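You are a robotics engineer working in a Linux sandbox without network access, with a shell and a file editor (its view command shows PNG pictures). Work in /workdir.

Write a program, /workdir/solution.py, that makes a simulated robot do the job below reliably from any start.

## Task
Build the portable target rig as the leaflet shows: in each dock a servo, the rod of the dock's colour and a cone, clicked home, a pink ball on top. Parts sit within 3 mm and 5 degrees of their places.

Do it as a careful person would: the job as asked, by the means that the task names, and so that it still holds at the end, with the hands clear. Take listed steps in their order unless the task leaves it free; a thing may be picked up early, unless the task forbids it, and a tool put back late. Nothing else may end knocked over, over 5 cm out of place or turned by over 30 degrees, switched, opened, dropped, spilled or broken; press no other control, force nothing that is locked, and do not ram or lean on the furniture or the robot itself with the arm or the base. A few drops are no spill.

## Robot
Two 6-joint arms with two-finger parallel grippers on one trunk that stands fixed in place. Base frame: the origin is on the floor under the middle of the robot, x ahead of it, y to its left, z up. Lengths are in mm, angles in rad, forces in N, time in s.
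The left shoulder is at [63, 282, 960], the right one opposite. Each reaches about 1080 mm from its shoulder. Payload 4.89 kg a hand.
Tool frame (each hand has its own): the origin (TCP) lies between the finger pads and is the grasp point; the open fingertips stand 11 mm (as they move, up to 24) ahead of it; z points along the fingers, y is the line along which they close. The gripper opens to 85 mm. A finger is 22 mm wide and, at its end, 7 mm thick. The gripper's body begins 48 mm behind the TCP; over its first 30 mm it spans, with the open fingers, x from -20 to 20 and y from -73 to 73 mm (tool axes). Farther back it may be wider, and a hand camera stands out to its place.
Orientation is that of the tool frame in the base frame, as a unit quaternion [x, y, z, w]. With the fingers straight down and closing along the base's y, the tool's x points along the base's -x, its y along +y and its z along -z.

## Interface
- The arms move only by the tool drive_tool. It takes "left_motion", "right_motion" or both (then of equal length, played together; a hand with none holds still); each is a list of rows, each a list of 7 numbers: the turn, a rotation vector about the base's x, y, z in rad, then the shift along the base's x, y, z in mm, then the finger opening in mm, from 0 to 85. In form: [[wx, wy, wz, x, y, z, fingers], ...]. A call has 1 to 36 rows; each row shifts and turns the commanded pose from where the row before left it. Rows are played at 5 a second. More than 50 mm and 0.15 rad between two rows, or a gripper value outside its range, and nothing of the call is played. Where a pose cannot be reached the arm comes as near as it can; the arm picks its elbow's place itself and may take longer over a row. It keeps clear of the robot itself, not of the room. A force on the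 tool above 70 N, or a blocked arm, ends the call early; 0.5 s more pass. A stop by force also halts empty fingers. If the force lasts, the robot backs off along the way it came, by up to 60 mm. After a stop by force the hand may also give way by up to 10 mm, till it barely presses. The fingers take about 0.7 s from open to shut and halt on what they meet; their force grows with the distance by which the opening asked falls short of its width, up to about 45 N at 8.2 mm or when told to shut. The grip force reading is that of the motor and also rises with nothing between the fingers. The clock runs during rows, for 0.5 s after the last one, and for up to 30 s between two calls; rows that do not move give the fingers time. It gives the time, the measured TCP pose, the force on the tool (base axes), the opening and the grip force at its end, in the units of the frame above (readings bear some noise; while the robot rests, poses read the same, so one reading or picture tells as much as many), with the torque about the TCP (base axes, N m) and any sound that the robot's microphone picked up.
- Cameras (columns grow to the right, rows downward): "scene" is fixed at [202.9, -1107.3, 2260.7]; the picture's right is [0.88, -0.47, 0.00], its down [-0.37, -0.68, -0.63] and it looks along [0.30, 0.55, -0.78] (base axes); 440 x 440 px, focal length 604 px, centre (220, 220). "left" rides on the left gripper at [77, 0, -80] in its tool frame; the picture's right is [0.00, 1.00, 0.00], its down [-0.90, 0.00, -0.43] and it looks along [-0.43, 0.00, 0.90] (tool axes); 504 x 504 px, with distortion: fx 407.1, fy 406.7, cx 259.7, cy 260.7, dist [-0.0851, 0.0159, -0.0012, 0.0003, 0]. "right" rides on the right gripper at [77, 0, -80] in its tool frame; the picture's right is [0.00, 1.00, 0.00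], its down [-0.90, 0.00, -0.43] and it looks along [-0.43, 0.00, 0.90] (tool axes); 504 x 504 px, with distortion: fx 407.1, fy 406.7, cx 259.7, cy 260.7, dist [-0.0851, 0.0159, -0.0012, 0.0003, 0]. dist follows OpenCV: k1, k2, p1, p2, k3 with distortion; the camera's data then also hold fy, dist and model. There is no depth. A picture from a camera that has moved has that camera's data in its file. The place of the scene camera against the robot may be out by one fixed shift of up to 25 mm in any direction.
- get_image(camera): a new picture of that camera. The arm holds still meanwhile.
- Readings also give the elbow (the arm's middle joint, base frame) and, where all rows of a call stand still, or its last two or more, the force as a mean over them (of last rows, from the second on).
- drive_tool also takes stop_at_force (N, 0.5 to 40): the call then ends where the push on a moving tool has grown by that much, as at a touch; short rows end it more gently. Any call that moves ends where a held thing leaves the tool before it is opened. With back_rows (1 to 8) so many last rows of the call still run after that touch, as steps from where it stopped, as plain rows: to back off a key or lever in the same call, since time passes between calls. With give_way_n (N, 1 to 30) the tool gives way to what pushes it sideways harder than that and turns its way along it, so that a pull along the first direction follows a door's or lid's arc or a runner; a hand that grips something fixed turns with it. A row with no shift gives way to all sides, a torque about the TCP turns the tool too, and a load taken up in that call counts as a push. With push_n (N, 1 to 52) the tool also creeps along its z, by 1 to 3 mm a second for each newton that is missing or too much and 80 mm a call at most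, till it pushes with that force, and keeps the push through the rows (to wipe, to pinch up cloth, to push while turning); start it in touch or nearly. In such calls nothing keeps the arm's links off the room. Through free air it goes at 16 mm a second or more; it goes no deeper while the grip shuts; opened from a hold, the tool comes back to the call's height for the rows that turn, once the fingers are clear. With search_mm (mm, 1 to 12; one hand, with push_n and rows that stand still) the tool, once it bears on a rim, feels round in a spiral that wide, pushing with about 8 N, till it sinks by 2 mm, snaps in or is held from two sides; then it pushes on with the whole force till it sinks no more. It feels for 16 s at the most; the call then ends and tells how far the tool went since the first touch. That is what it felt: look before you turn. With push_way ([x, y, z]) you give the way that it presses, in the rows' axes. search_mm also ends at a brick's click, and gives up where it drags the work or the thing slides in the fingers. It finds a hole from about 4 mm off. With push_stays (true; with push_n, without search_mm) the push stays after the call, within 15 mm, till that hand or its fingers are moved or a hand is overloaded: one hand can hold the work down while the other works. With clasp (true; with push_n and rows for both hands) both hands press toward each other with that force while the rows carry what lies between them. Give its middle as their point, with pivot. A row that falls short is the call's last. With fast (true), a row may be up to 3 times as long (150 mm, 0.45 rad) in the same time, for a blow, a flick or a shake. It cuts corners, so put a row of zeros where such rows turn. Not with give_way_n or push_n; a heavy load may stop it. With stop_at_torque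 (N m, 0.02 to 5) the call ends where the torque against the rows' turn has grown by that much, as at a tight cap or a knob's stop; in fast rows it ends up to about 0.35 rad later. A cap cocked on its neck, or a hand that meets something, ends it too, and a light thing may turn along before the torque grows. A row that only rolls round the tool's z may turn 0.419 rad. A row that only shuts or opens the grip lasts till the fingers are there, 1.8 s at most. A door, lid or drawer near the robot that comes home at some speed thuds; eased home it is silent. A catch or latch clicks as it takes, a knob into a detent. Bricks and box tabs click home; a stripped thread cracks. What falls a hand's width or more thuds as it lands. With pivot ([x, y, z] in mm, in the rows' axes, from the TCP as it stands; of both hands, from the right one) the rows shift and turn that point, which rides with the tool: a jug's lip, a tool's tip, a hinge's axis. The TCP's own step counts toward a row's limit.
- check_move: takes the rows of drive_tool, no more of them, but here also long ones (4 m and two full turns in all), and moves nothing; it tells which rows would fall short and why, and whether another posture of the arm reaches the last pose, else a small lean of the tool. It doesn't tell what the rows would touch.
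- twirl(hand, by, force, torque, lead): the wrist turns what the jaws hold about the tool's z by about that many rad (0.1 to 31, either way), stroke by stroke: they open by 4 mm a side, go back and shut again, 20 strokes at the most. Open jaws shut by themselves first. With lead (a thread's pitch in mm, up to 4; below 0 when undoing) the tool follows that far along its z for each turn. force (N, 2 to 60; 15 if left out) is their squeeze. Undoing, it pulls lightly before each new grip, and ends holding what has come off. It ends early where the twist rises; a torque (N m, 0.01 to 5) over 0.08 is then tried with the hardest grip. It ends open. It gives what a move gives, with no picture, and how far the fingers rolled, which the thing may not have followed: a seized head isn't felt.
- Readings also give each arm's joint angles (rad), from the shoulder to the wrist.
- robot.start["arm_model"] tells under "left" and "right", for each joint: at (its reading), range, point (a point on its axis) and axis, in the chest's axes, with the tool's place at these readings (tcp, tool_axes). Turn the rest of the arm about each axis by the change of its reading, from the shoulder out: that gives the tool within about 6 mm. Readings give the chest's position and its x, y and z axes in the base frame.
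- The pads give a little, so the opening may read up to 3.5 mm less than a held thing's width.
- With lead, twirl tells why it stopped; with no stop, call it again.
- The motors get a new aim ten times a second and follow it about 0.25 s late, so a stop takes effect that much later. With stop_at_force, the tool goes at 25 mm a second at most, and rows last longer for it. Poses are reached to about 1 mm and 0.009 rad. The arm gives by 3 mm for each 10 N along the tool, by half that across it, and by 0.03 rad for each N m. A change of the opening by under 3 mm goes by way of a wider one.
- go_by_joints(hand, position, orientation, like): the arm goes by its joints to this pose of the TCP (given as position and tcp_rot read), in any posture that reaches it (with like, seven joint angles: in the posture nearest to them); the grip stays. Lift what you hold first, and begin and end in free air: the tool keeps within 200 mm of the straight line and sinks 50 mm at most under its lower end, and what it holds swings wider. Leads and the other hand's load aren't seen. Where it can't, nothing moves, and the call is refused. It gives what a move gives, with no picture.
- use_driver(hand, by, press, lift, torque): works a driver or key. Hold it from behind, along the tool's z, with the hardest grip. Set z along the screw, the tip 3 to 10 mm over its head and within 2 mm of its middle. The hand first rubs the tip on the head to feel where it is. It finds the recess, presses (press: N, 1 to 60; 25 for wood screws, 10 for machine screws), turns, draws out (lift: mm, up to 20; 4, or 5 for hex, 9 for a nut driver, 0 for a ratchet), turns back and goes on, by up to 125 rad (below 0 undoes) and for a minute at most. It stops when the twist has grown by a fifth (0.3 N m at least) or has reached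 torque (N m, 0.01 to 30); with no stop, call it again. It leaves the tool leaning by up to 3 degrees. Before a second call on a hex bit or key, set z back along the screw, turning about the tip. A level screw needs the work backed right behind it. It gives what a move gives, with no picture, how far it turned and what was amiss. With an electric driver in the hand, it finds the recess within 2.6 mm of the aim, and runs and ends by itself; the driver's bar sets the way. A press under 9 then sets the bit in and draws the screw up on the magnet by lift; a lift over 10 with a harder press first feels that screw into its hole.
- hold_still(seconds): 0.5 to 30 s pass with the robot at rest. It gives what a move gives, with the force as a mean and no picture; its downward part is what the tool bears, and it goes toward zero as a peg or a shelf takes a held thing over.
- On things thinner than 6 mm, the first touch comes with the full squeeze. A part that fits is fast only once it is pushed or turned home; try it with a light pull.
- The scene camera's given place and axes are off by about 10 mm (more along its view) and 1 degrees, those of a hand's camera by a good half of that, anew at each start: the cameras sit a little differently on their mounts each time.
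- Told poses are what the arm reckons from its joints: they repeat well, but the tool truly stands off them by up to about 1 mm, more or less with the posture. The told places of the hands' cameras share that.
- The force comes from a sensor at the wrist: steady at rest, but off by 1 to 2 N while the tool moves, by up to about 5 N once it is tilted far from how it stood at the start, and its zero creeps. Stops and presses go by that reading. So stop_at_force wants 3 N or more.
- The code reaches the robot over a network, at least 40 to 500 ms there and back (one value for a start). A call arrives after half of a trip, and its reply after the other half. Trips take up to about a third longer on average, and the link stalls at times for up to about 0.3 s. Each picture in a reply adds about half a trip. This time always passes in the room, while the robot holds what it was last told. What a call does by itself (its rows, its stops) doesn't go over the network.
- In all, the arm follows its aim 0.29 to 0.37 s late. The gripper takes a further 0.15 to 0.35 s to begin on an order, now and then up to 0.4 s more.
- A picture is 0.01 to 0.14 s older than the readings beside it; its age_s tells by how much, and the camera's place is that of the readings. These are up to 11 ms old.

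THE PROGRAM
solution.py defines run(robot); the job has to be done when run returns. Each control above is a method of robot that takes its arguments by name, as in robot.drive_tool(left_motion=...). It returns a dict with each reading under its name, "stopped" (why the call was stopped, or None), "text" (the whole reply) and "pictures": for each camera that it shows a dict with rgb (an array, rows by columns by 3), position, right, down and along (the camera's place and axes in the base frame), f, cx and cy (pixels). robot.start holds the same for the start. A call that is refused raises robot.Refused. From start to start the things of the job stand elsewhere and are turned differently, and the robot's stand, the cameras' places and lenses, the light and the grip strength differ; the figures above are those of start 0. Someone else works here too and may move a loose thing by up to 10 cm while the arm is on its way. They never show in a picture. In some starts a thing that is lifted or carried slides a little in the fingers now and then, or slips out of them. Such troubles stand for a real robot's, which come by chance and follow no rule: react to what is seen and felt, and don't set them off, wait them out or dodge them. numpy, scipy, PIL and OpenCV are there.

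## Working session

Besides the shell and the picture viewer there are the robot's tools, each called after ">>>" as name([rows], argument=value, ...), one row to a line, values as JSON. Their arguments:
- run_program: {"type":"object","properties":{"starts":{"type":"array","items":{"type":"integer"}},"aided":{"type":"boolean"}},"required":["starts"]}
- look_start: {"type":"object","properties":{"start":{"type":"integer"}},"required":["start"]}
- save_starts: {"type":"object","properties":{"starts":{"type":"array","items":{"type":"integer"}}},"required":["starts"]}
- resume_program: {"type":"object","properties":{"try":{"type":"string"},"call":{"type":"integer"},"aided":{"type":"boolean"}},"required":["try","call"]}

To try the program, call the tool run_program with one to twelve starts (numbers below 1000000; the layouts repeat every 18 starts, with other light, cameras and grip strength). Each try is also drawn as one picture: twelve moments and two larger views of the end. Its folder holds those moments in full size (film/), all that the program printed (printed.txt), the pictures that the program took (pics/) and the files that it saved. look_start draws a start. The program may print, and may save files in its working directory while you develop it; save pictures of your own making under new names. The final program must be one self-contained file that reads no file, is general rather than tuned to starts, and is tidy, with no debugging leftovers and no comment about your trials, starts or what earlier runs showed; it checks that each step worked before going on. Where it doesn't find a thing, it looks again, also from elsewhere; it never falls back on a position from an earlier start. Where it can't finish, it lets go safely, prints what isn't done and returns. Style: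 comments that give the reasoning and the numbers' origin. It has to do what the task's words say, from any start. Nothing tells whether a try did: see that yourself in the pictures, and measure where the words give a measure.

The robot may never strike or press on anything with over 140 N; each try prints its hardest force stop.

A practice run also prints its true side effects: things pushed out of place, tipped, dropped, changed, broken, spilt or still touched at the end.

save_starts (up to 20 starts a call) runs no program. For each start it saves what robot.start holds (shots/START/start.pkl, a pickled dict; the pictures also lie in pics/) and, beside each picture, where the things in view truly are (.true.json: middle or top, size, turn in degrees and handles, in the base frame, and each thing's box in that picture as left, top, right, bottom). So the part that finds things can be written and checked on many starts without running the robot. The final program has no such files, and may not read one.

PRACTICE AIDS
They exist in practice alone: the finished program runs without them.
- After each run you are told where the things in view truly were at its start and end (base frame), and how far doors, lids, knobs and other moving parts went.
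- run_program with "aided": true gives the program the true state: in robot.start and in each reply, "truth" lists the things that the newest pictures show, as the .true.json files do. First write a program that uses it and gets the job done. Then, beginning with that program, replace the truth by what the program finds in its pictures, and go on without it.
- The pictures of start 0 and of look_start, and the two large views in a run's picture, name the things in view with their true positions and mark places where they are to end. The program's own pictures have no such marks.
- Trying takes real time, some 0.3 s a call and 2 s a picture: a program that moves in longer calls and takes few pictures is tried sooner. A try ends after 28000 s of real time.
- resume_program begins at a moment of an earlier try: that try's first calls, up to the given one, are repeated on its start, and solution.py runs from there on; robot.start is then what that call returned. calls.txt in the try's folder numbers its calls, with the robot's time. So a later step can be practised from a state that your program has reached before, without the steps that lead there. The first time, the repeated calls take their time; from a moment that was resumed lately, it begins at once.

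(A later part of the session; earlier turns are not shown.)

```bash
cd /workdir && cat src/10_geometry.py src/20_models.py src/30_vision.py
```

```text
import itertools
from collections import namedtuple
from functools import cache, cached_property

import cv2
import numpy as np
from scipy.sparse.csgraph import dijkstra
from scipy.spatial import ConvexHull
from scipy.spatial.transform import Rotation

# ---------------------------------------------------------------------------
# Poses: 4 x 4 matrices, lengths in mm
# ---------------------------------------------------------------------------
EX, EY, EZ = np.eye(3)
rad, norm = np.radians, np.linalg.norm


def unit(v):
    return v / np.maximum(norm(v, axis=-1, keepdims=True), 1e-12)


def turn(rotvec):
    return Rotation.from_rotvec(rotvec).as_matrix()


def rotvec(R):
    return Rotation.from_matrix(R).as_rotvec()


def pose(p=(0, 0, 0), R=None):
    T = np.eye(4)
    T[:3, 3] = p
    if R is not None:
        T[:3, :3] = R
    return T


def upright(p, yaw=0.0):
    return pose(p, turn(yaw * EZ))


def inverse(T):
    return pose(-T[:3, :3].T @ T[:3, 3], T[:3, :3].T)


def apply(T, points):
    return np.asarray(points, float) @ T[:3, :3].T + T[:3, 3]


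def shifted(T, by):
    return pose(T[:3, 3] + by, T[:3, :3])


def twisted(T, twist):
    """T turned by twist[:3] about its own origin and shifted by twist[3:], both in its own axes."""
    return T @ pose(twist[3:], turn(twist[:3]))


def twist_between(A, B):
    D = inverse(A) @ B
    return np.r_[rotvec(D[:3, :3]), D[:3, 3]]


def angle_between(a, b):
    return np.arctan2(norm(np.cross(a, b)), a @ b)


def swing(a, b):
    """The shortest turn that takes direction a to direction b."""
    return turn(unit(np.cross(a, b)) * angle_between(a, b))


def heading(v):
    return np.arctan2(v[1], v[0])


def wrap(angle):
    return (angle + np.pi) % (2 * np.pi) - np.pi


# ---------------------------------------------------------------------------
# Shapes: every thing is a list of convex solids, each with a look
# ---------------------------------------------------------------------------
# Colours as the hand cameras show them, as multiples of the grey table top.
LOOKS = {
    "table": (1.0, 1.0, 1.0), "black": (0.17, 0.17, 0.17), "finger": (0.27, 0.27, 0.27),
    "plate": (0.52, 0.53, 0.56), "wall": (0.88, 0.88, 0.88), "white": (1.2, 1.2, 1.2),
    "wood": (1.18, 0.94, 0.64), "pink": (1.25, 0.47, 1.05), "red": (1.1, 0.28, 0.26),
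    "blue": (0.24, 0.5, 1.05), "yellow": (1.35, 1.15, 0.22), "green": (0.26, 0.75, 0.32),
    "bracket": (1.1, 1.1, 1.12),
}


class Polytope:
    """The convex hull of some points, with its face planes and its edges."""

    def __init__(self, points, look):
        hull = ConvexHull(points)
        self.look, self.corners = look, hull.points[hull.vertices]
        self.middle = (self.corners.min(0) + self.corners.max(0)) / 2
        self.inside = self.corners.mean(0)
        self.radius = norm(self.corners - self.middle, axis=1).max()
        self.planes = hull.equations[np.unique(hull.equations.round(4) + 0.0, axis=0, return_index=True)[1]]
        edges = [(*np.delete(simplex, k), f, g)
                 for f, simplex in enumerate(hull.simplices) for k, g in enumerate(hull.neighbors[f])
                 if f < g and hull.equations[f, :3] @ hull.equations[g, :3] < 0.99999]
        a, b, f, g = np.array(edges).T
        self.edge_from, self.edge_to = hull.points[a], hull.points[b]
        self.edge_faces = hull.equations[f], hull.equations[g]

    def depth(self, points):
        return -(points @ self.planes[:, :3].T + self.planes[:, 3]).max(1)

    def rim(self, eye):
        """Start and end points of the edges that outline the solid for an eye."""
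        facing = [face[:, :3] @ eye + face[:, 3] > 0 for face in self.edge_faces]
        on_rim = facing[0] != facing[1]
        return self.edge_from[on_rim], self.edge_to[on_rim]

    def hit(self, eye, rays):
        """How far each ray goes until it enters the solid (inf where it misses)."""
        outside = self.planes[:, :3] @ eye + self.planes[:, 3]
        rate = rays @ self.planes[:, :3].T
        t = -outside / np.where(np.abs(rate) < 1e-12, 1e-12, rate)
        enter = np.where(rate < 0, t, -np.inf).max(1)
        leave = np.where(rate >= 0, t, np.inf).min(1)
        return np.where((enter < leave) & (enter > 0), enter, np.inf)


class Sphere:
    def __init__(self, radius, look):
        self.look, self.radius = look, radius
        self.middle = self.inside = np.zeros(3)
        self.corners = radius * np.array(list(itertools.product((-1, 1), repeat=3)))

    def depth(self, points):
        return self.radius - norm(points, axis=1)

    def rim(self, eye):
        d = max(norm(eye), self.radius + 1)
        a = np.linspace(0, 2 * np.pi, 73)
        circle = np.c_[np.cos(a), np.sin(a), 0 * a] @ swing(EZ, unit(eye + 1e-6)).T
        points = eye * (self.radius / d) ** 2 + circle * self.radius * np.sqrt(1 - (self.radius / d) ** 2)
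        return points[:-1], points[1:]

    def hit(self, eye, rays):
        along = -rays @ eye
        square = along ** 2 - eye @ eye + self.radius ** 2
        return np.where((square > 0) & (along > 0), along - np.sqrt(np.abs(square)), np.inf)


def box(xs, ys, zs, look):
    return Polytope(list(itertools.product(xs, ys, zs)), look)


def lathe(profile, look, sides=32):
    """A round solid about z from (radius, height) pairs; the polygon has the circle's mean radius."""
    a = (np.arange(sides) + 0.5) * 2 * np.pi / sides
    grow = 3 / (1 + 2 * np.cos(np.pi / sides))
    return Polytope([(r * grow * np.cos(t), r * grow * np.sin(t), z) for r, z in profile for t in a], look)


def both(v):
    return -v, v


Body = namedtuple("Body", "solids T")


# ---------------------------------------------------------------------------
# The kit. Sizes were measured in close pictures; each part's origin is the
# middle of its foot (a ball's: its centre), with z along its axis.
# ---------------------------------------------------------------------------
TABLE_Z = 740.0
PLATE_HALF, PLATE_H = (94.3, 199.4), 10.0
DOCK_AT = {"red": (-35, 150), "blue": (45, 75), "yellow": (-35, 0), "green": (45, -75), "white": (-35, -150)}
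DOCK_FLOOR, DOCK_RIM, LABEL_BEFORE_DOCK = 13.0, 20.3, 34.0
ROD_LENGTH = {"red": 90, "blue": 170, "yellow": 110, "green": 150, "white": 130}
SERVO_H, SOCKET_FLOOR = 83.5, 64.0
CONE_H, CONE_R, CONE_BORE = 57.6, 24.4, 17.0
BALL_R, BALL_IN_CONE = 29.0, 78.0
# The balls are foam. Told to close to 35 mm, the fingers squeeze one to 38 mm with about 5 N.
BALL_OPENING, BALL_SQUEEZED = 35.0, 38.0
TRAY_H, RACK_H, RACK_FLOOR = 12.0, 22.0, 2.0


def plate_solids():
    solids = [box(both(PLATE_HALF[0]), both(PLATE_HALF[1]), (0, PLATE_H), "plate")]
    rim = (DOCK_RIM - 0.1, DOCK_RIM)
    for colour, (x, y) in DOCK_AT.items():
        label = [(x - LABEL_BEFORE_DOCK + sx * u, y + sy * v, z) for sx in (-1, 1) for sy in (-1, 1)
                 for u, v in ((9.9, 16.1), (8.9, 18.5), (6.6, 19.5)) for z in (PLATE_H, PLATE_H + 0.1)]
        solids += [Polytope(label, colour), box((x - 16.8, x + 16.8), (y - 20.8, y + 20.8), (PLATE_H, rim[0]), "wall")]
        for s in (-1, 1):
            solids += [box((x + s * 14, x + s * 16.8), (y - 20.8, y + 20.8), rim, "white"),
                       box((x - 14, x + 14), (y + s * 18, y + s * 20.8), rim, "white")]
    return solids


def servo_solids():
    """A black case and socket, and a pale bracket that hangs on a black hub."""
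    half, full = np.linspace(0, np.pi, 9), np.arange(16) * np.pi / 8
    arm = [(-10.4, 60.6), (10.4, 60.6)] + [(10.4 * np.cos(a), 38.2 - 10.4 * np.sin(a)) for a in half]
    return [box(both(17.35), both(13.4), (0, 49.6), "black"),
            lathe([(7.75, 63.4), (7.75, SERVO_H - 0.5), (7.25, SERVO_H)], "black", 24),
            box(both(23.9), both(10.4), (60.6, 63.4), "bracket"),
            Polytope([(x, 9.8 * np.cos(a), 38.2 + 9.8 * np.sin(a)) for x in both(21.1) for a in full], "black"),
            *(Polytope([(s * x, y, z) for x in (21.1, 23.9) for y, z in arm], "bracket") for s in (-1, 1))]


def rod_solids(colour):
    top = ROD_LENGTH[colour]
    return [lathe([(3.2, 0), (4, 0.8), (4, 26.5)], "black", 16),
            lathe([(6, 26.5), (6.5, 27), (6.5, 55.9), (6, 56.4)], colour, 16),
            lathe([(4, 56.4), (4, top - 0.8), (3.2, top)], "black", 16)]


def squeezed_ball_solids():
    round_ball = lathe([(BALL_R * np.sin(a), BALL_R * np.cos(a)) for a in np.linspace(0.1, np.pi - 0.1, 15)], "pink")
    return [Polytope(round_ball.corners[:, [0, 2, 1]] * (1, BALL_SQUEEZED / 2 / BALL_R, 1), "pink")]


PLATE = plate_solids()
SOLIDS = {
    "servo": servo_solids(),
    "cone": [lathe([(7.75, 0), (7.75, 17.5)], "black", 24),
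             lathe([(7.75, 17.5), (CONE_R, 49.8), (CONE_R, CONE_H)], "black")],
    "ball": [Sphere(BALL_R - 0.2, "pink")],
    "squeezed ball": squeezed_ball_solids(),
    **{colour: rod_solids(colour) for colour in ROD_LENGTH},
}

# Simpler hulls for keeping clear: a block is (half x, half y), a round is (lower radius, upper radius).
Hull = namedtuple("Hull", "form a b low high")
HULLS = {
    "servo": [Hull("block", 17.5, 13.5, 0, 50), Hull("block", 24, 10.5, 28, 63.5), Hull("round", 8, 8, 63, SERVO_H)],
    "cone": [Hull("round", 8, 8, 0, 17.5), Hull("round", 8, CONE_R, 17.5, 50), Hull("round", CONE_R, CONE_R, 50, CONE_H)],
    "ball": [Hull("ball", BALL_R, BALL_R, -BALL_R, BALL_R)],
    **{colour: [Hull("round", 4, 4, 0, top), Hull("round", 6.5, 6.5, 26.5, 56.5)] for colour, top in ROD_LENGTH.items()},
}


def hull_distance(hull, p):
    if hull.form == "ball":
        return norm(p, axis=-1) - hull.a
    height = np.maximum(hull.low - p[..., 2], p[..., 2] - hull.high)
    if hull.form == "block":
        gaps = np.stack([np.abs(p[..., 0]) - hull.a, np.abs(p[..., 1]) - hull.b, height], -1)
    else:
        slope = (hull.b - hull.a) / (hull.high - hull.low)
        radius = hull.a + slope * (np.clip(p[..., 2], hull.low, hull.high) - hull.low)
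        gaps = np.stack([(np.hypot(p[..., 0], p[..., 1]) - radius) / np.hypot(1, slope), height], -1)
    return norm(np.maximum(gaps, 0), axis=-1) + np.minimum(gaps.max(-1), 0)


def part_distance(shape, points):
    return np.min([hull_distance(hull, points) for hull in HULLS[shape]], 0)


def beads(a, b, radius, spacing):
    """Spheres (x, y, z, radius) in a row from a to b."""
    points = np.linspace(a, b, int(np.ceil(norm(np.subtract(b, a)) / spacing)) + 1)
    return np.c_[points, np.full(len(points), radius)]


# A carried part, as spheres that fill it.
BEADS = {
    "servo": np.vstack([beads((-8, 0, 12), (8, 0, 12), 18, 20), beads((-13, 0, 36), (13, 0, 36), 16, 15),
                        beads((-15, 0, 55), (15, 0, 55), 14, 15), [(0, 0, 75, 11)]]),
    "cone": np.array([(0, 0, 7, 10), (0, 0, 22, 13), (0, 0, 36, 19)]
                     + [(14 * np.cos(a), 14 * np.sin(a), 50, 12) for a in np.arange(6) * np.pi / 3]),
    "ball": np.array([(0, 0, 0, BALL_R)]),
    **{colour: beads((0, 0, 4), (0, 0, top - 4), 7, 10) for colour, top in ROD_LENGTH.items()},
}


def kind_of(shape):
    return "rod" if shape in ROD_LENGTH else shape.split()[-1]


class Part:
    """shape is 'servo', 'cone', 'ball' or a rod's colour; dock is where it is fitted, if it is."""

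    def __init__(self, shape, T, dock=None):
        self.shape, self.T, self.dock = shape, T, dock
        self.kind = kind_of(shape)
        self.name = f"{shape} rod" if self.kind == "rod" else self.kind

    @property
    def body(self):
        return Body(SOLIDS[self.shape], self.T)

    @property
    def middle(self):
        return apply(self.T, middle_of(self.shape))

    @property
    def corners(self):
        return apply(self.T, np.vstack([solid.corners for solid in SOLIDS[self.shape]]))

    @property
    def bounds(self):
        if self.kind == "ball":
            return self.middle - BALL_R, self.middle + BALL_R
        return self.corners.min(0), self.corners.max(0)

    @property
    def lean(self):
        return 0.0 if self.kind == "ball" else angle_between(self.T[:3, 2], EZ)


def gap_between(a, b):
    beads = BEADS[a.shape]
    return (part_distance(b.shape, apply(inverse(b.T) @ a.T, beads[:, :3])) - beads[:, 3]).min()


KINDS = ["servo", "rod", "cone", "ball"]
# How a part lies on level ground: a servo on its face or on its bracket, a cone on its foot and its rim.
LYING = {"servo": [turn(rad(90) * EX), turn(rad(80) * EY)], "rod": [turn(rad(-90) * EY)],
         "cone": [turn(rad(-71.5) * EY)], "ball": []}


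def seated(kind, dock, plate):
    """The part of this kind as it sits in a dock's tower. Each reaches down to the floor of its socket."""
    rod_top = DOCK_FLOOR + SOCKET_FLOOR + ROD_LENGTH[dock]
    height = {"servo": DOCK_FLOOR, "rod": DOCK_FLOOR + SOCKET_FLOOR, "cone": rod_top - CONE_BORE,
              "ball": rod_top - CONE_BORE + BALL_IN_CONE}[kind]
    return Part(dock if kind == "rod" else kind, plate @ upright((*DOCK_AT[dock], height), np.pi / 2), dock)


def middle_of(shape):
    return EZ * {"servo": SERVO_H, "cone": CONE_H, **ROD_LENGTH}.get(shape, 0) / 2


# ---------------------------------------------------------------------------
# The hand
# ---------------------------------------------------------------------------
FULL_GAP = 85.0
FINGERS_DOWN = np.diag([-1.0, 1.0, -1.0])
CAMERA_IN_TOOL = pose((76.7, 0, -79.7), turn(-np.arcsin(0.4307) * EY) @ turn(np.pi / 2 * EZ))


def fingertip(gap):
    """How far the tips stand ahead of the TCP: they swing on 57.5 mm links, from 11 mm (open) to 24 mm (shut)."""
    return np.sqrt(57.5 ** 2 - (gap / 2 - 5.6) ** 2) - 33


# One finger as the camera sees it, from the inner edge of its tip: pad, pad carrier and linkage.
FINGER = [box(both(11.3), (0, 7), (-38, 0), "finger"), box(both(8), (6, 15), (-40, -4), "finger"),
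          Polytope([(x, y, z) for x in both(20) for y, z in ((1, -40), (8, -35), (33, -42), (48, -85), (-3, -85))],
                   "finger")]


def finger_bodies(gap):
    return [(FINGER, upright((0, side * gap / 2, fingertip(gap)), yaw)) for side, yaw in ((1, 0), (-1, np.pi))]


def hand_spheres(gap):
    """The gripper with its camera as spheres in the tool frame."""
    y, tip = gap / 2, fingertip(gap)
    elbow = (0, 58 + 5 * gap / FULL_GAP, -72 - 14 * gap / FULL_GAP)
    finger = np.vstack(
        [beads((x, y + 3.5, tip - 3.5), (x, y + 3.5, tip - 34), 4.2, 8) for x in (-7.5, 0, 7.5)]
        + [[(x, y + v, tip - 0.7, 0.7) for x in both(10) for v in (0.7, 6.3)],
           beads((0, y + 8, tip - 12), (0, y + 9, tip - 36), 8, 9)]
        + [beads((x, y + 9, tip - 46), (x, 14, -82), 9, 12) for x in both(12)]
        + [beads((x, y + 22, tip - 50), np.add(elbow, (x, 0, 0)), 11, 12) for x in both(6)])
    trunk = np.vstack([beads((x, -16, -60), (x, 16, -60), 12, 11) for x in (-9, 0, 9)]
                      + [beads((0, -42, -88), (0, 42, -88), 24, 21), beads((0, 0, -118), (0, 0, -150), 43, 32),
                         beads((-36, 0, -88), (-36, 0, -102), 26, 14),
                         beads((38, 0, -120), (70, 0, -104), 9, 10), [(82, 0, -94, 22)]])
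    return np.vstack([finger, finger * (1, -1, 1, 1), trunk])


# ---------------------------------------------------------------------------
# Pictures, and fitting shapes to the edges in them
# ---------------------------------------------------------------------------
class Camera:
    """What is learned about a hand camera: how it really sits, its lens's scale and its colour for the table."""

    def __init__(self):
        self.mount, self.zoom, self.grey = np.eye(4), 1.0, np.full(3, 128.0)


def chroma(colour):
    """Colour without brightness, so that shade does not change it."""
    level = np.log(np.asarray(colour) + 0.04)
    return level - level.mean(-1, keepdims=True)


HUES = ["table", "wood", "pink", "red", "blue", "yellow", "green"]
SIGNS = ["black", "white"] + HUES[2:]


class View:
    """One picture of a hand camera."""

    def __init__(self, picture, camera, gap):
        self.camera, self.gap = camera, gap
        self.rgb = np.asarray(picture["rgb"], np.uint8)
        # Lens blur mixes light, not picture values: edges lie true only with the gamma of 2.2 undone.
        self.light = cv2.GaussianBlur((self.rgb / np.float32(255)) ** 2.2, (0, 0), 0.7)
        self.size = self.rgb.shape[1::-1]
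        self.told_focal = np.array([picture["f"], picture["fy"]], float)
        self.centre = np.array([picture["cx"], picture["cy"]], float)
        self.dist = np.array(picture["dist"], float)
        axes = np.array([picture[k] for k in ("right", "down", "along")], float).T
        self.told = pose(picture["position"], Rotation.from_matrix(axes).as_matrix())
        self.nudge, self.known_signs = np.eye(4), None

    @property
    def T(self):
        return self.told @ self.nudge @ self.camera.mount

    @property
    def focal(self):
        return self.told_focal * self.camera.zoom

    @property
    def tool(self):
        return self.told @ self.nudge @ inverse(CAMERA_IN_TOOL)

    @property
    def colour(self):
        """The picture in multiples of the table's colour."""
        return cv2.GaussianBlur(self.rgb.astype(np.float32), (0, 0), 0.8) / self.camera.grey.astype(np.float32)

    @cached_property
    def hue(self):
        """For each pixel the index of the nearest of HUES; dark pixels have none and count as grey."""
        known = chroma([LOOKS[name] for name in HUES]).astype(np.float32)
        nearest = ((known ** 2).sum(1) - 2 * chroma(self.colour) @ known.T).argmin(2)
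        return np.where(self.colour.max(2) > 0.3, nearest, 0).astype(np.uint8)

    def mask(self, name):
        return (self.hue == HUES.index(name)).astype(np.uint8)

    def blobs(self, name, least):
        """Centres (px) of the patches of a colour that have at least so many pixels."""
        _, _, stats, centres = cv2.connectedComponentsWithStats(self.mask(name))
        return centres[1:][stats[1:, cv2.CC_STAT_AREA] >= least]

    def fingers(self):
        return [Body(solids, self.tool @ T) for solids, T in finger_bodies(self.gap)]

    def covered(self, bodies):
        """A coarse mask of the pixels that show these bodies."""
        uv = np.mgrid[0:self.size[1]:4, 0:self.size[0]:4][::-1].transpose(1, 2, 0) + 1.5
        hit = cast(self.T[:3, 3], self.rays(uv), bodies)[2].reshape(uv.shape[:2]) >= 0
        return cv2.resize(hit.astype(np.float32), self.size)

    @cached_property
    def open(self):
        """Where the picture shows the room and not the fingers."""
        return cv2.erode((self.covered(self.fingers()) < 0.1).astype(np.uint8), np.ones((9, 9)))

    def shows(self, point):
        uv = self.project(point)
        return bool(self.within(uv, 10) and self.open[int(uv[1]), int(uv[0])])

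    def signs(self, plate):
        """How much each pixel looks like each of SIGNS.

        A black face that is lit head-on is 0.4 times as bright as the table, and 0.75 times as bright as the plate."""
        if self.known_signs is None:
            level, on_plate = self.colour.mean(2), self.covered([Body(PLATE[:1], plate)]) > 0.5
            plate_level = np.clip(np.percentile(np.r_[level[on_plate & (self.open > 0)], 0.46], 55), 0.36, 0.52)
            black = np.where(on_plate, (0.92 - level / plate_level) / 0.25, (0.64 - level) / 0.22)
            black = np.clip(black, 0, 1) * (self.hue < 2)
            white = np.clip((level - 0.5) / 0.2, 0, 1) * (self.hue < 2)
            self.known_signs = np.dstack([black, white] + [self.mask(name) for name in HUES[2:]]).astype(np.float16)
        return self.known_signs

    def pixels(self, q):
        """Pixels of points given in the camera's frame; points far outside the lens's field stay outside."""
        xy = q[..., :2] / np.maximum(q[..., 2:], 1e-3)
        x, y = xy[..., 0], xy[..., 1]
        r2 = np.minimum(x * x + y * y, 1.5)
        k1, k2, p1, p2, k3 = self.dist
        radial = 1 + r2 * (k1 + r2 * (k2 + r2 * k3))
        xc, yc = np.clip(x, -1, 1), np.clip(y, -1, 1)
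        bent = np.stack([x * radial + 2 * p1 * xc * yc + p2 * (r2 + 2 * xc * xc),
                         y * radial + p1 * (r2 + 2 * yc * yc) + 2 * p2 * xc * yc], -1)
        return bent * self.focal + self.centre

    def project(self, points):
        return self.pixels(apply(inverse(self.T), points))

    def rays(self, uv):
        """Unit directions in the base frame through pixels."""
        K = np.array([[self.focal[0], 0, self.centre[0]], [0, self.focal[1], self.centre[1]], [0, 0, 1]])
        xy = cv2.undistortPoints(np.asarray(uv, float).reshape(-1, 1, 2), K, self.dist).reshape(-1, 2)
        return unit(np.c_[xy, np.ones(len(xy))]) @ self.T[:3, :3].T

    def on_plane(self, uv, z):
        eye, rays = self.T[:3, 3], self.rays(uv)
        return eye + rays * ((z - eye[2]) / np.minimum(rays[:, 2], -0.05))[:, None]

    def within(self, uv, border=0):
        return ((uv >= border) & (uv <= np.array(self.size) - 1 - border)).all(-1)

    def sample(self, image, uv):
        count = uv.size // 2
        grid = np.resize(uv.astype(np.float32), (count // 1000 + 1, min(count + 1, 1000), 2))
        out = cv2.remap(image, grid, None, cv2.INTER_LINEAR, borderMode=cv2.BORDER_REPLICATE)
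        return out.reshape((-1,) + image.shape[2:])[:count].reshape(uv.shape[:-1] + image.shape[2:])


def cast(eye, rays, bodies):
    """For each ray the distance to the first solid, that solid's colour and the index of its body."""
    depth, owner = np.full(len(rays), np.inf), np.full(len(rays), -1)
    colour = np.tile(LOOKS["table"], (len(rays), 1))
    for index, body in enumerate(bodies):
        own_eye, own_rays = (eye - body.T[:3, 3]) @ body.T[:3, :3], rays @ body.T[:3, :3]
        for solid in body.solids:
            to = solid.middle - own_eye
            near = np.flatnonzero(to @ to - np.maximum(own_rays @ to, 0) ** 2 < solid.radius ** 2)
            if len(near):
                t = solid.hit(own_eye, own_rays[near])
                first = t < depth[near]
                depth[near[first]], owner[near[first]] = t[first], index
                colour[near[first]] = LOOKS[solid.look]
    return depth, colour, owner


Outline = namedtuple("Outline", "points normals weights contrast expected")


def outline(view, body, others, spacing=3.0):
    """Points of a body (own frame) where the picture should show an edge, with the colour step there."""
    to_camera = inverse(view.T) @ body.T
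    eye = inverse(to_camera)[:3, 3]
    parts = []
    for solid in body.solids:
        a, b = solid.rim(eye)
        ahead = np.minimum(apply(to_camera, a)[:, 2], apply(to_camera, b)[:, 2]) > 20
        a, b = a[ahead], b[ahead]
        length = norm(view.pixels(apply(to_camera, b)) - view.pixels(apply(to_camera, a)), axis=1)
        count = np.clip(np.ceil(length / spacing), 1, 60).astype(int)
        edge = np.repeat(np.arange(len(a)), count)
        share = (np.arange(len(edge)) - np.repeat(np.cumsum(count) - count, count) + 0.5) / count[edge]
        points = a[edge] + (b - a)[edge] * share[:, None]
        parts.append((points, unit(b - a)[edge], np.minimum(length / count / spacing, 2)[edge],
                      np.tile(solid.inside, (len(edge), 1)), np.tile(LOOKS[solid.look], (len(edge), 1))))
    points, tangent, weights, inside, colour = (np.concatenate(c) for c in zip(*parts))
    uv = view.pixels(apply(to_camera, points))
    along = unit(view.pixels(apply(to_camera, points + 0.1 * tangent)) - uv)
    normals = along[:, ::-1] * (1, -1)
    inward = view.pixels(apply(to_camera, points + 0.01 * (inside - points))) - uv
    normals *= -np.sign((normals * inward).sum(1))[:, None]
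    seen = np.flatnonzero(view.within(uv, 4) & (weights > 0.05))
    if not len(seen):
        return Outline(points[:0], normals[:0], weights[:0], colour[:0], weights[:0])
    # Two rays on each side of an edge tell whether it is hidden and what lies behind it.
    probes = uv[seen] + np.array([-2.0, -0.4, 0.4, 2.5])[:, None, None] * normals[seen]
    depth, shown, owner = cast(view.T[:3, 3], view.rays(probes), [body] + list(others))
    depth, shown, owner = depth.reshape(4, -1), shown.reshape(4, -1, 3), owner.reshape(4, -1)
    distance = norm(points[seen] - eye, axis=1)
    contrast = colour[seen] - shown[2]
    good = ((owner[:2] == 0).all(0) & (norm(shown[1] - colour[seen], axis=1) < 0.01)
            & ((depth[2:] > distance - 4) | (owner[2:] == 0)).all(0)
            & (norm(contrast, axis=1) > 0.45) & (norm(shown[3] - colour[seen], axis=1) > 0.3))
    seen = seen[good]
    expected = norm(np.log((colour[seen] + 0.1) / (shown[2, good] + 0.1)), axis=1)
    return Outline(points[seen], normals[seen], weights[seen], unit(contrast[good]), expected)


def find_edges(view, uv, normals, contrast, reach):
    """Along each normal: the offset (px) of the best edge with the expected colour step, and its strength."""
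    steps = np.arange(-reach - 2, reach + 2.01, 0.5)
    profile = view.sample(view.light, uv[:, None] + steps[:, None] * normals[:, None])
    # Ratios choose the edge, so that black on the dark plate counts as much as the plate on the table.
    ratio = (np.log(profile ** (1 / 2.2) + 0.05) * contrast[:, None]).sum(2)
    drop = (ratio[:, :-4] - ratio[:, 4:])[:, 2:-2]
    best = (drop * (1 - 0.5 * (steps[4:-4] / reach) ** 2)).argmax(1)
    rows = np.arange(len(uv))
    # Differences place it: their peak lies on the edge, whatever the blur.
    level = (profile * contrast[:, None]).sum(2)
    slope = level[:, :-2] - level[:, 2:]
    window = best[:, None] + np.arange(1, 6)
    peak = window[rows, slope[rows[:, None], window].argmax(1)]
    left, mid, right = (slope[rows, peak + k] for k in (-1, 0, 1))
    fine = np.clip(0.5 * (right - left) / np.maximum(2 * mid - left - right, 1e-6), -1, 1)
    return steps[peak + 1] + 0.5 * fine, drop[rows, best]


def pixel_jacobian(view, T, points, normals):
    """How a twist of a body at T moves its points along the normals in the picture."""
    to_camera = inverse(view.T) @ T
    uv = view.pixels(apply(to_camera, points))
    by_shift = np.stack([((view.pixels(apply(to_camera, points + 0.01 * e)) - uv) * normals).sum(1)
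                         for e in np.eye(3)], 1) / 0.01
    return np.c_[np.cross(points, by_shift), by_shift]


def edge_terms(view, body, line, reach):
    """Edge offsets, their weights, their derivatives by a twist of the body, and the share found in place."""
    uv = view.project(apply(body.T, line.points))
    offset, strength = find_edges(view, uv, line.normals, line.contrast, reach)
    sure = np.clip(strength / (0.05 + 0.06 * line.expected) - 1, 0, 1)
    weights = line.weights * sure / (1 + (offset / (0.15 * reach + 0.1)) ** 2)
    hits = line.weights @ (sure * (np.abs(offset) < 1.3))
    return offset, weights, pixel_jacobian(view, body.T, line.points, line.normals), hits


def carry(T):
    """The matrix that turns a small twist of a frame into the twist of a frame that lies at T in it."""
    R, (x, y, z) = T[:3, :3], T[:3, 3]
    return np.block([[R.T, np.zeros((3, 3))], [-R.T @ np.array([[0, -z, y], [z, 0, -x], [-y, x, 0]]), R.T]])


# A told camera place is off by about 0.4 mm and 1.5 mrad, differently in each posture.
POSE_NOISE = np.r_[[0.0015] * 3, [0.4] * 3]
# Along the view a fit is worse than that: there it rests on apparent size, which a tenth of a millimetre upsets.
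VIEW_NOISE = POSE_NOISE + 1.4 * np.eye(6)[5]
# Edge samples 3 px apart share their errors, so each counts as if it were 1 px off.
EDGE_NOISE = 1.0
Fit = namedtuple("Fit", "T quality length sigma")


def fit(solids, start, spread, about, views, others=(), reaches=(8, 5, 3, 3, 2)):
    """Fit a body's pose to the edges in some views.

    spread tells how far it may be turned and shifted from start, in the frame that has the pose about."""
    C = carry(inverse(start) @ about)
    T, prior = start, (C.T / np.square(spread)) @ C
    H, found, length = prior, 0.0, 0.0
    for round_, reach in enumerate(reaches):
        if round_ % 2 == 0:
            lines = [outline(v, Body(solids, T), list(others) + v.fingers()) for v in views]
        H, g, found, length = prior.copy(), prior @ twist_between(T, start), 0.0, 0.0
        for view, line in zip(views, lines):
            if len(line.points) < 4:
                continue
            offset, weights, J, hits = edge_terms(view, Body(solids, T), line, reach)
            A, b = (J.T * weights) @ J / EDGE_NOISE ** 2, (J.T * weights) @ offset / EDGE_NOISE ** 2
            # However many edges a view has, it cannot place the body better than its own pose is known.
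            C = carry(inverse(view.T) @ T) * VIEW_NOISE
            damp = np.linalg.inv(np.eye(6) + A @ C @ C.T)
            H, g = H + damp @ A, g + damp @ b
            found, length = found + hits, length + line.weights.sum()
        T = twisted(T, np.linalg.solve(H, g))
    # The 10 keep a body that is all but hidden from getting a good mark for a few lucky edges.
    return Fit(T, found / (length + 10), length, np.sqrt(np.abs(np.diag(np.linalg.inv(H)))))
```

```bash
cd /workdir && cat src/35_plate.py src/37_ground.py src/40_arm.py
```

```text
# ---------------------------------------------------------------------------
# The plate: finding it, and calibrating the cameras on it
# ---------------------------------------------------------------------------
LABELS = {colour: np.array([x - LABEL_BEFORE_DOCK, y, PLATE_H]) for colour, (x, y) in DOCK_AT.items() if colour in HUES}


def table_colour(views):
    """Of the nearly grey things in the work area, plate and parts are darker than the table, and few are paler."""
    area = np.mgrid[620:1050:6, -550:550:6, TABLE_Z:TABLE_Z + 1].reshape(3, -1).T
    colours = []
    for view in views:
        uv = view.project(area)
        colours.append(view.sample(view.rgb, uv[view.within(uv, 30)]))
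    colours = np.vstack(colours)
    colours = colours[norm(chroma(colours), axis=1) < 0.27]
    low, high = np.percentile(colours[:, 1], (50, 80))
    return np.median(colours[(colours[:, 1] >= low) & (colours[:, 1] <= high)], axis=0)


def find_plate(views):
    """The plate's rough pose from its coloured labels, or None: any two propose one, and most sightings win."""
    seen = {colour: np.vstack([np.zeros((0, 3))] + [view.on_plane(uv, TABLE_Z + PLATE_H) for view in views
                                                    for uv in view.blobs(colour, 40)]) for colour in LABELS}
    best, best_score = None, 2.5
    for a, b in itertools.combinations(LABELS, 2):
        for p, q in itertools.product(seen[a], seen[b]):
            if abs(norm(q - p) - norm(LABELS[b] - LABELS[a])) < 12:
                R = turn((heading(q - p) - heading(LABELS[b] - LABELS[a])) * EZ)
                T = pose((p + q) / 2 - R @ (LABELS[a] + LABELS[b]) / 2, R)
                nearness = [np.exp(-(norm(seen[c] - apply(T, LABELS[c]), axis=1) / 8) ** 2) for c in LABELS]
                score = sum(n.max(initial=0) + 0.05 * n.sum() for n in nearness)
                if score > best_score:
                    best, best_score = T, score
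    return best


def label_terms(view, plate, reach):
    """Like edge_terms, for the centres of the labels: these tell a pose that is still far off."""
    points, offsets = [], []
    for colour, at in LABELS.items():
        uv = view.project(apply(plate, at))
        away = view.blobs(colour, 40) - uv
        if len(away) and view.within(uv, 10):
            points.append(at)
            offsets.append(away[norm(away, axis=1).argmin()])
    offsets = np.reshape(offsets, (-1, 2))
    weights = np.repeat(0.25 / (1 + (norm(offsets, axis=1) / (0.3 * reach)) ** 4), 2)
    points, normals = np.repeat(np.reshape(points, (-1, 3)), 2, axis=0), np.tile(np.eye(2), (len(offsets), 1))
    return points, normals, offsets.ravel(), weights, pixel_jacobian(view, plate, points, normals)


def calibrate(views, plate):
    """Adjust the cameras' mounts and lenses, each view's pose and the plate together; return the plate's Fit.

    The plate lies flat on the table. Mounts are off by about 6 mm and 0.6 degrees, lenses by under 1 %."""
    cameras = list(dict.fromkeys(view.camera for view in views))
    first_view = 6 + 7 * len(cameras)
    spread = np.r_[1e-5, 1e-5, 1, 100, 100, 0.01, np.tile([0.01] * 3 + [6] * 3 + [0.01], len(cameras)),
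                   np.tile(POSE_NOISE, len(views))]
    for reach in (100, 50, 25, 15, 8, 6, 4, 3, 3, 2, 2):
        state = np.r_[np.zeros(6),
                      np.ravel([np.r_[twist_between(np.eye(4), c.mount), c.zoom - 1] for c in cameras]),
                      np.ravel([twist_between(np.eye(4), view.nudge) for view in views])]
        H, g, found, length = np.diag(spread ** -2.0), -state / spread ** 2, 0.0, 0.0
        for index, view in enumerate(views):
            if reach > 10:
                points, normals, offset, weights, J = label_terms(view, plate, reach)
            else:
                line = outline(view, Body(PLATE, plate), view.fingers(), spacing=5)
                if len(line.points) < 4:
                    continue
                points, normals = line.points, line.normals
                offset, weights, J, hits = edge_terms(view, Body(PLATE, plate), line, reach)
                found, length = found + hits, length + line.weights.sum()
            A = np.zeros((len(offset), len(spread)))
            own, lens = first_view + 6 * index, 6 + 7 * cameras.index(view.camera)
            A[:, :6] = J
            A[:, lens:lens + 6] = -J @ carry(inverse(view.T) @ plate)
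            A[:, lens + 6] = ((view.project(apply(plate, points)) - view.centre) * normals).sum(1)
            A[:, own:own + 6] = -J @ carry(inverse(view.told @ view.nudge) @ plate)
            H, g = H + (A.T * weights) @ A, g + (A.T * weights) @ offset
        step = np.linalg.solve(H, g)
        plate = twisted(plate, step[:6])
        for camera, change in zip(cameras, step[6:first_view].reshape(-1, 7)):
            camera.mount, camera.zoom = twisted(camera.mount, change[:6]), camera.zoom + change[6]
        for view, change in zip(views, step[first_view:].reshape(-1, 6)):
            view.nudge = twisted(view.nudge, change)
    return Fit(plate, found / max(length, 1), length, np.sqrt(np.diag(np.linalg.inv(H)))[:6])


# ---------------------------------------------------------------------------
# The ground: a map of the table with all that is not a part
# ---------------------------------------------------------------------------
class Ground:
    """Heights on a grid whose rows run along x: plate, docks, wooden boards and tall things at the back."""

    CELL, ORIGIN, SHAPE = 2.0, np.array([540.0, -800.0]), (360, 800)
    TALL = 340.0

    def __init__(self, views, plate, parts=()):
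        self.plate = plate
        self.xy = np.indices(self.SHAPE).transpose(1, 2, 0) * self.CELL + self.ORIGIN
        clear = [view.open * (view.covered([part.body for part in parts]) < 0.05) for view in views]
        colour = self.from_above(views, clear, TABLE_Z)
        level, tinted = colour.mean(2), norm(chroma(colour), axis=2) > 0.22
        on_plate = self.seen_from(plate)
        plate_top = (np.abs(on_plate) < PLATE_HALF).all(2)

        # The floor, and the gaps to the next tables, are dark.
        grey = max(self.patches(self.opened((level > 0.65) & ~tinted, 12)), key=np.sum)
        self.table = self.hull(grey)

        self.height = np.where(plate_top, PLATE_H, 0.0)
        for at in DOCK_AT.values():
            self.height[(np.abs(on_plate - at) < (17, 21)).all(2)] = DOCK_RIM
        self.bodies = [Body(PLATE, plate)]
        # The rod rack is 195 mm long; the two trays are 220 and 240 mm long, and lower.
        for top in (TRAY_H, RACK_H):
            colour = self.from_above(views, clear, TABLE_Z + top)
            wood = (norm(chroma(colour) - chroma(LOOKS["wood"]), axis=2) < 0.22) & (colour.max(2) > 0.4) & self.table
            for patch in self.patches(self.opened(wood, 4), 4000):
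                middle, size, degrees = cv2.minAreaRect(self.xy[patch].astype(np.float32))
                if (max(size) < 210) == (top == RACK_H):
                    T, half = upright((*middle, TABLE_Z), rad(degrees)), np.array(size) / 2
                    self.bodies.append(Body([box(both(half[0]), both(half[1]), (0, top), "wood")], T))
                    self.height[(np.abs(self.seen_from(T)) < half + 1).all(2)] = top
        # What is tall spoils the estimate of the lighting, so that is made again without it.
        tall = np.zeros(self.SHAPE, bool)
        for _ in range(3):
            shade = level / self.lighting(level, grey & ~plate_top & ~self.grown(tall, 20))
            tall = self.tall_things(shade, tinted)
        self.height[tall] = self.TALL
        self.bare = self.table & ~tinted & (self.height == 0) & (np.abs(shade - 0.95) < 0.3)
        for part in parts:
            self.height[(self.height == self.TALL) & (norm(self.xy - part.middle[:2], axis=2) < 42)] = 0
        self.steps = [(TABLE_Z + top, self.away_from(self.height >= top)) for top in np.unique(self.height)[1:]]

    def tall_things(self, shade, tinted):
        """Seen from the front, what is tall covers the table right up to the map's far border.

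        The leaflet is paler than the table; other things are darker, though not as black as the parts."""
        tall = np.zeros(self.SHAPE, bool)
        for odd in (self.opened((shade > 1.15) & ~tinted, 3), self.opened((shade > 0.35) & (shade < 0.76), 20)):
            for patch in self.patches(odd & self.table & (self.height == 0), 5000):
                if patch[-40].any():
                    tall |= self.grown(np.maximum.accumulate(self.hull(patch)), 4)
        return ~self.opened(~tall, 25)

    def from_above(self, views, clear, z):
        """The median colour that the views show at each cell, were it at height z (0 where none shows it)."""
        points = np.dstack([self.xy, np.full(self.SHAPE, z)])[::2, ::2]
        layers = []
        for view, mask in zip(views, clear):
            uv = view.project(points)
            seen = view.within(uv, 2) & (view.sample(mask, uv) > 0)
            layers.append(np.where(seen[..., None], view.sample(view.colour, uv), np.inf))
        layers = np.sort(layers, axis=0)
        median = np.take_along_axis(layers, np.isfinite(layers).sum(0, keepdims=True) // 2 % len(layers), 0)[0]
        return np.pad(cv2.resize(np.where(np.isfinite(median), median, 0).astype(np.float32), self.SHAPE[::-1]),
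                      ((0, 1), (0, 1), (0, 0)), "edge")[1:, 1:]

    def lighting(self, level, mask):
        """A smooth surface through the brightness of the bare table."""
        x, y = (self.xy.transpose(2, 0, 1) - self.xy.mean((0, 1))[:, None, None]) / 500
        terms = np.stack([x ** i * y ** j for i in range(3) for j in range(4 - i)], -1)
        smooth = np.ones(self.SHAPE)
        for limit in (0.3, 0.2, 0.12, 0.08):
            use = mask & (np.abs(level / smooth - 1) < limit)
            smooth = np.maximum(terms @ np.linalg.lstsq(terms[use][::7], level[use][::7], rcond=None)[0], 0.3)
        return smooth

    def away_from(self, mask):
        return cv2.distanceTransform((~mask).astype(np.uint8), cv2.DIST_L2, cv2.DIST_MASK_PRECISE) * self.CELL

    def grown(self, mask, mm):
        return self.away_from(mask) <= mm

    def opened(self, mask, mm):
        return self.grown(~self.grown(~mask, mm), mm)

    def patches(self, mask, least=0.0):
        """The connected pieces of a mask that cover at least so many square mm."""
        count, labels, stats, _ = cv2.connectedComponentsWithStats(mask.astype(np.uint8))
        return [labels == k for k in range(1, count) if stats[k, cv2.CC_STAT_AREA] * self.CELL ** 2 >= least]

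    def hull(self, mask):
        corners = cv2.convexHull(cv2.findNonZero(mask.astype(np.uint8)))
        return cv2.fillConvexPoly(np.zeros(self.SHAPE, np.uint8), corners, 1) > 0

    def seen_from(self, T):
        return (self.xy - T[:2, 3]) @ T[:2, :2]

    def cells(self, points):
        cell = np.rint((np.asarray(points)[..., :2] - self.ORIGIN) / self.CELL).astype(int)
        return np.clip(cell[..., 0], 0, self.SHAPE[0] - 1), np.clip(cell[..., 1], 0, self.SHAPE[1] - 1)

    def read(self, image, points):
        return image[self.cells(points)]

    def distance(self, points):
        cells, z = self.cells(points), points[..., 2]
        least = z - TABLE_Z
        for top, away in self.steps:
            beside = away[cells]
            least = np.minimum(least, np.where(beside > 0, np.hypot(beside, np.maximum(z - top, 0)), z - top))
        return least


class UnseenGround:
    """Before the first look: things may stand anywhere up to the height of the longest rod, and tall ones at the back."""

    @staticmethod
    def distance(points):
        x, z = points[..., 0], points[..., 2] - TABLE_Z
        return np.minimum(z - max(ROD_LENGTH.values()) - 10, np.hypot(np.maximum(970 - x, 0), np.maximum(z - Ground.TALL, 0)))


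# ---------------------------------------------------------------------------
# Arm kinematics and keeping clear
# ---------------------------------------------------------------------------
HANDS = {"left": 1, "right": -1}


def cross(a, b):
    return np.stack([a[..., i] * b[..., j] - a[..., j] * b[..., i] for i, j in ((1, 2), (2, 0), (0, 1))], -1)


def dot(a, b):
    return (a * b).sum(-1)


class Arm:
    """Closed-form model of one arm, elbow up, with its lengths taken from robot.start["arm_model"].

    Angles: heading of the arm's plane, shoulder (from upright), elbow (from straight),
    wrist pitch (from level), wrist lean (out of the plane), roll of the tool."""

    # The joints' ranges less a margin; the elbow keeps 6 mm of reach in hand, and the lean
    # stays well away from 90 degrees, where the wrist is singular.
    LOW = np.array([-1.7, -0.9, 0.24, -1.3, -1.2, -2.95])
    HIGH = np.array([1.7, 1.5, 2.5, 1.6, 1.2, 2.95])

    def __init__(self, hand, start):
        model = start["arm_model"][hand]
        base, _, _, elbow, wrist, lean, roll = np.array(model["point"], float)
        across, pitch_axis = np.array(model["axis"][1]), np.array(model["axis"][5])
        # Out of the other arm's way and of its pictures, before the table's edge.
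        self.parked = pose((470, 450 * HANDS[hand], 1100), FINGERS_DOWN)
        self.mishaps = []
        self.base = base + start["chest position"]
        self.upper, self.fore = (norm(np.cross(v, across)) for v in (elbow - base, wrist - elbow))
        self.offset = (lean - base) @ across
        self.knuckle = abs((roll - lean) @ pitch_axis)
        self.tool = norm(np.array(model["tcp"]) - lean - pitch_axis * ((roll - lean) @ pitch_axis))

    def solve(self, Ts):
        """Angles for a stack of tool poses, and which of the poses can be reached."""
        z, x = Ts[:, :3, 2], Ts[:, :3, 0]
        to = Ts[:, :3, 3] - self.tool * z - self.base
        plane = np.arctan2(to[:, 1], to[:, 0]) - np.arcsin(np.clip(self.offset / norm(to[:, :2], axis=1), -1, 1))
        ahead, across = self.axes(plane)
        knuckle = unit(cross(z, across))
        wrist = to - self.knuckle * knuckle
        out, up = dot(wrist, ahead), wrist[:, 2]
        elbow = np.arccos(np.clip((out ** 2 + up ** 2 - self.upper ** 2 - self.fore ** 2)
                                  / (2 * self.upper * self.fore), -1, 1))
        shoulder = np.arctan2(out, up) - np.arctan2(self.fore * np.sin(elbow), self.upper + self.fore * np.cos(elbow))
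        q = np.c_[plane, shoulder, elbow, np.arctan2(knuckle[:, 2], dot(knuckle, ahead)),
                  np.arcsin(np.clip(dot(z, across), -1, 1)), np.arctan2(dot(cross(-knuckle, x), z), dot(-knuckle, x))]
        return q, ((q > self.LOW) & (q < self.HIGH)).all(1) & (q[:, 1:4].sum(1) < 4.6)

    def strain(self, q):
        """A cost that grows toward the joints' limits, where there is no room left for corrections."""
        spare = np.minimum(q - self.LOW, self.HIGH - q)
        return 3 * (np.maximum(1 - spare / 0.3, 0) ** 2).sum(1) + 0.2 * q[:, 5] ** 2 + 0.7 * q[:, 4] ** 2

    def bad_luck(self, Ts):
        """A cost for tool poses like those in which a grip has failed before; three failures rule a pose out."""
        failures = np.zeros(len(Ts))
        for T in self.mishaps:
            alike = (Ts[:, :3, :3] * T[:3, :3]).sum((1, 2)) > 1 + 2 * np.cos(0.45)
            failures += alike & (norm(Ts[:, :3, 3] - T[:3, 3], axis=1) < 25)
        return np.where(failures < 3, 4 * failures, np.inf)

    @staticmethod
    def axes(plane):
        c, s = np.cos(plane), np.sin(plane)
        return np.c_[c, s, 0 * c], np.c_[-s, c, 0 * c]

    def place(self, q):
        """Tool poses for a stack of angles, and spheres round the arm's links."""
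        ahead, across = self.axes(q[:, 0])
        cos, sin = np.cos(q)[:, :, None], np.sin(q)[:, :, None]
        bend = (q[:, 1] + q[:, 2])[:, None]
        elbow = self.base + self.upper * (sin[:, 1] * ahead + cos[:, 1] * EZ)
        wrist = elbow + self.fore * (np.sin(bend) * ahead + np.cos(bend) * EZ)
        knuckle = cos[:, 3] * ahead + sin[:, 3] * EZ
        z = -cos[:, 4] * cross(knuckle, across) + sin[:, 4] * across
        x = -cos[:, 5] * knuckle - sin[:, 5] * cross(z, knuckle)
        inner = wrist + self.offset * across
        head = inner + self.knuckle * knuckle
        Ts = np.tile(np.eye(4), (len(q), 1, 1))
        Ts[:, :3] = np.stack([x, cross(z, x), z, head + self.tool * z], -1)
        # The forearm takes up 61 mm round its axis, to a little past the wrist, and the wrist's housings 40 mm.
        # The spheres have about 6 mm to spare.
        links = [(elbow, elbow + self.offset * across, 66, 3), (elbow, wrist + 0.03 * (wrist - elbow), 68, 11),
                 (wrist, inner, 46, 5), (inner - 20 * knuckle, head, 47, 5), (head - 20 * z, head + 70 * z, 47, 4)]
        centres = np.concatenate([np.linspace(a, b, n, axis=1) for a, b, _, n in links], 1)
        return Ts, centres, np.concatenate([np.full(n, r) for _, _, r, n in links])

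    def spheres(self, q, carried):
        """Centres and radii of the arm's spheres and of those that its tool carries."""
        Ts, centres, radii = self.place(q)
        moved = carried[:, :3] @ Ts[:, :3, :3].transpose(0, 2, 1) + Ts[:, None, :3, 3]
        return np.concatenate([moved, centres], 1), np.r_[carried[:, 3], radii]


class Room:
    """What there is to bump into: the ground, and parts as (shape, pose)."""

    FAR = 30.0  # clearances are not told apart beyond this

    def __init__(self, ground, parts):
        self.ground, self.things = ground, list(parts)
        self.parts = [(part.shape, inverse(part.T), *part.bounds) for part in parts]

    def clearance(self, centres, radii):
        """The least free distance for each row of spheres."""
        least = (self.ground.distance(centres) - radii).min(1, initial=self.FAR)
        flat, flat_radii = centres.reshape(-1, 3), np.tile(radii, len(centres))
        if not self.parts:
            return least
        low_enough = np.flatnonzero(flat[:, 2] - flat_radii < max(high[2] for *_, high in self.parts) + self.FAR)
        for shape, to_part, low, high in self.parts:
            near = low_enough
            for axis in (1, 0, 2):
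                value, slack = flat[near, axis], flat_radii[near] + self.FAR
                near = near[(value > low[axis] - slack) & (value < high[axis] + slack)]
            if len(near):
                distance = part_distance(shape, apply(to_part, flat[near])) - flat_radii[near]
                np.minimum.at(least, near // len(radii), distance)
        return least


def line_poses(A, B, step, turn_step=0.1):
    """Poses on the straight way from A (left out) to B."""
    spin, shift = rotvec(B[:3, :3] @ A[:3, :3].T), B[:3, 3] - A[:3, 3]
    count = int(max(1, np.ceil(norm(shift) / step), np.ceil(norm(spin) / turn_step)))
    return np.array([pose(A[:3, 3] + s * shift, turn(s * spin) @ A[:3, :3]) for s in np.arange(1, count + 1) / count])


def joint_line(arm, a, b, step):
    """Angles from a (left out) to b, so dense that no part of the hand moves by more than about step."""
    Ts = arm.place(np.linspace(a, b, 9))[0]
    travel = norm(np.diff(Ts[:, :3, 3], axis=0), axis=1).max() * 8 + 120 * np.abs(b - a)[3:].sum()
    return np.linspace(a, b, int(np.ceil(travel / step)) + 2)[1:]


class Passage:
    """The search for a free way between two tool poses.

    Ways are lines in joint space, which cannot leave the arm's range. They keep a margin, except that
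    close to an end they may be as tight as that end is."""

    def __init__(self, arm, room, carried, start, goal):
        self.arm, self.room, self.carried = arm, room, carried
        self.ends = arm.solve(np.array([start, goal]))[0]
        self.end_room = self.clearance(self.ends) - 1.5

    def clearance(self, q):
        return self.room.clearance(*self.arm.spheres(q, self.carried))

    def advance(self, a, b, margin):
        """How far the line from a to b is free: b itself if all of it is."""
        q = joint_line(self.arm, a, b, min(0.85 * margin, 12))
        away = np.abs(q[:, None] - self.ends).max(2) * 700
        needed = np.minimum(self.end_room + 0.1 * np.maximum(away - 25, 0), margin).min(1)
        blocked = np.flatnonzero(self.clearance(q) < needed)
        return b if not len(blocked) else q[blocked[0] - 2] if blocked[0] > 1 else a

    def plain(self, margin):
        """The corners of a way that is direct or leads over raised and drawn-back copies of its ends, or None."""
        copies = []
        for T in self.arm.place(self.ends)[0]:
            inward = unit((self.arm.base - T[:3, 3]) * (1, 1, 0))
            copies += [shifted(T, up * EZ + back * inward)
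                       for up in (0, 40, 90, 150, 220, 300) for back in (0, 50, 120, 220)]
            copies += [shifted(T, up * EZ - back * T[:3, 2]) for up in (0, 40) for back in (50, 110)]
        q, usable = self.arm.solve(np.array(copies))
        nodes = np.vstack([self.ends, q[usable & (self.clearance(q) >= margin)]])
        at = self.arm.place(nodes)[0][:, :3, 3]
        cost = norm(at[:, None] - at, axis=2) + 100 * norm(nodes[:, None] - nodes, axis=2) + 40
        nodes, checked = list(nodes), set()
        # Lazy search: take the cheapest way, check its legs, drop one that is blocked, and again.
        for _ in range(120):
            before = dijkstra(cost, indices=0, return_predecessors=True)[1]
            way = [1]
            while before[way[-1]] >= 0:
                way.append(before[way[-1]])
            if len(way) == 1:
                break
            for a, b in zip(way[1:], way):
                if (a, b) not in checked and self.advance(nodes[a], nodes[b], margin) is not nodes[b]:
                    cost[a, b] = cost[b, a] = 0
                    break
                checked.add((a, b))
            else:
                return [nodes[k] for k in way[-2::-1]]
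        return None

    def winding(self, margin):
        """The corners of a way out of a pocket, or None: two random trees grow from the ends until they meet."""
        random, spread = np.random.default_rng(0), np.array([0.1, 0.15, 0.3, 0.25, 0.25, 0.4])
        trees = [[[end]] for end in self.ends]

        def nearest(tree, q):
            return tree[norm(([branch[-1] for branch in tree] - q) / spread, axis=1).argmin()]

        for k in range(500):
            tree, other = trees[k % 2], trees[1 - k % 2]
            aim = np.clip(tree[random.integers(len(tree))][-1] + spread * random.normal(size=6), Arm.LOW, Arm.HIGH)
            branch = nearest(tree, aim)
            tip = self.advance(branch[-1], aim, margin)
            if tip is not branch[-1]:
                tree.append(branch + [tip])
                mate = nearest(other, tip)
                if self.advance(mate[-1], tip, margin) is tip:
                    return self.straightened((tree[-1] + mate[::-1])[::-1 if k % 2 else 1], margin)
        return None

    def straightened(self, way, margin):
        corners, at = [], 0
        while at < len(way) - 1:
            at = next((k for k in range(len(way) - 1, at + 1, -1) if self.advance(way[at], way[k], margin) is way[k]), at + 1)
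            corners.append(way[at])
        return corners

    def any(self):
        """A wide margin is best: a part may have slid down in the fingers, or been moved by someone."""
        return self.plain(28.0) or self.plain(14.0) or self.winding(14.0) or self.winding(8.0)


def aimed(target, distance, azimuth, pitch, roll=0.0):
    """The tool pose whose camera looks at target from that far, pitch degrees off straight down."""
    along = turn(rad(azimuth) * EZ) @ turn(-rad(pitch) * EY) @ -EZ
    R = turn(rad(azimuth) * EZ) @ swing(FINGERS_DOWN @ CAMERA_IN_TOOL[:3, 2], turn(-rad(pitch) * EY) @ -EZ)
    R = turn(rad(roll) * along) @ R @ FINGERS_DOWN
    return pose(np.asarray(target, float) - distance * along - R @ CAMERA_IN_TOOL[:3, 3], R)
```

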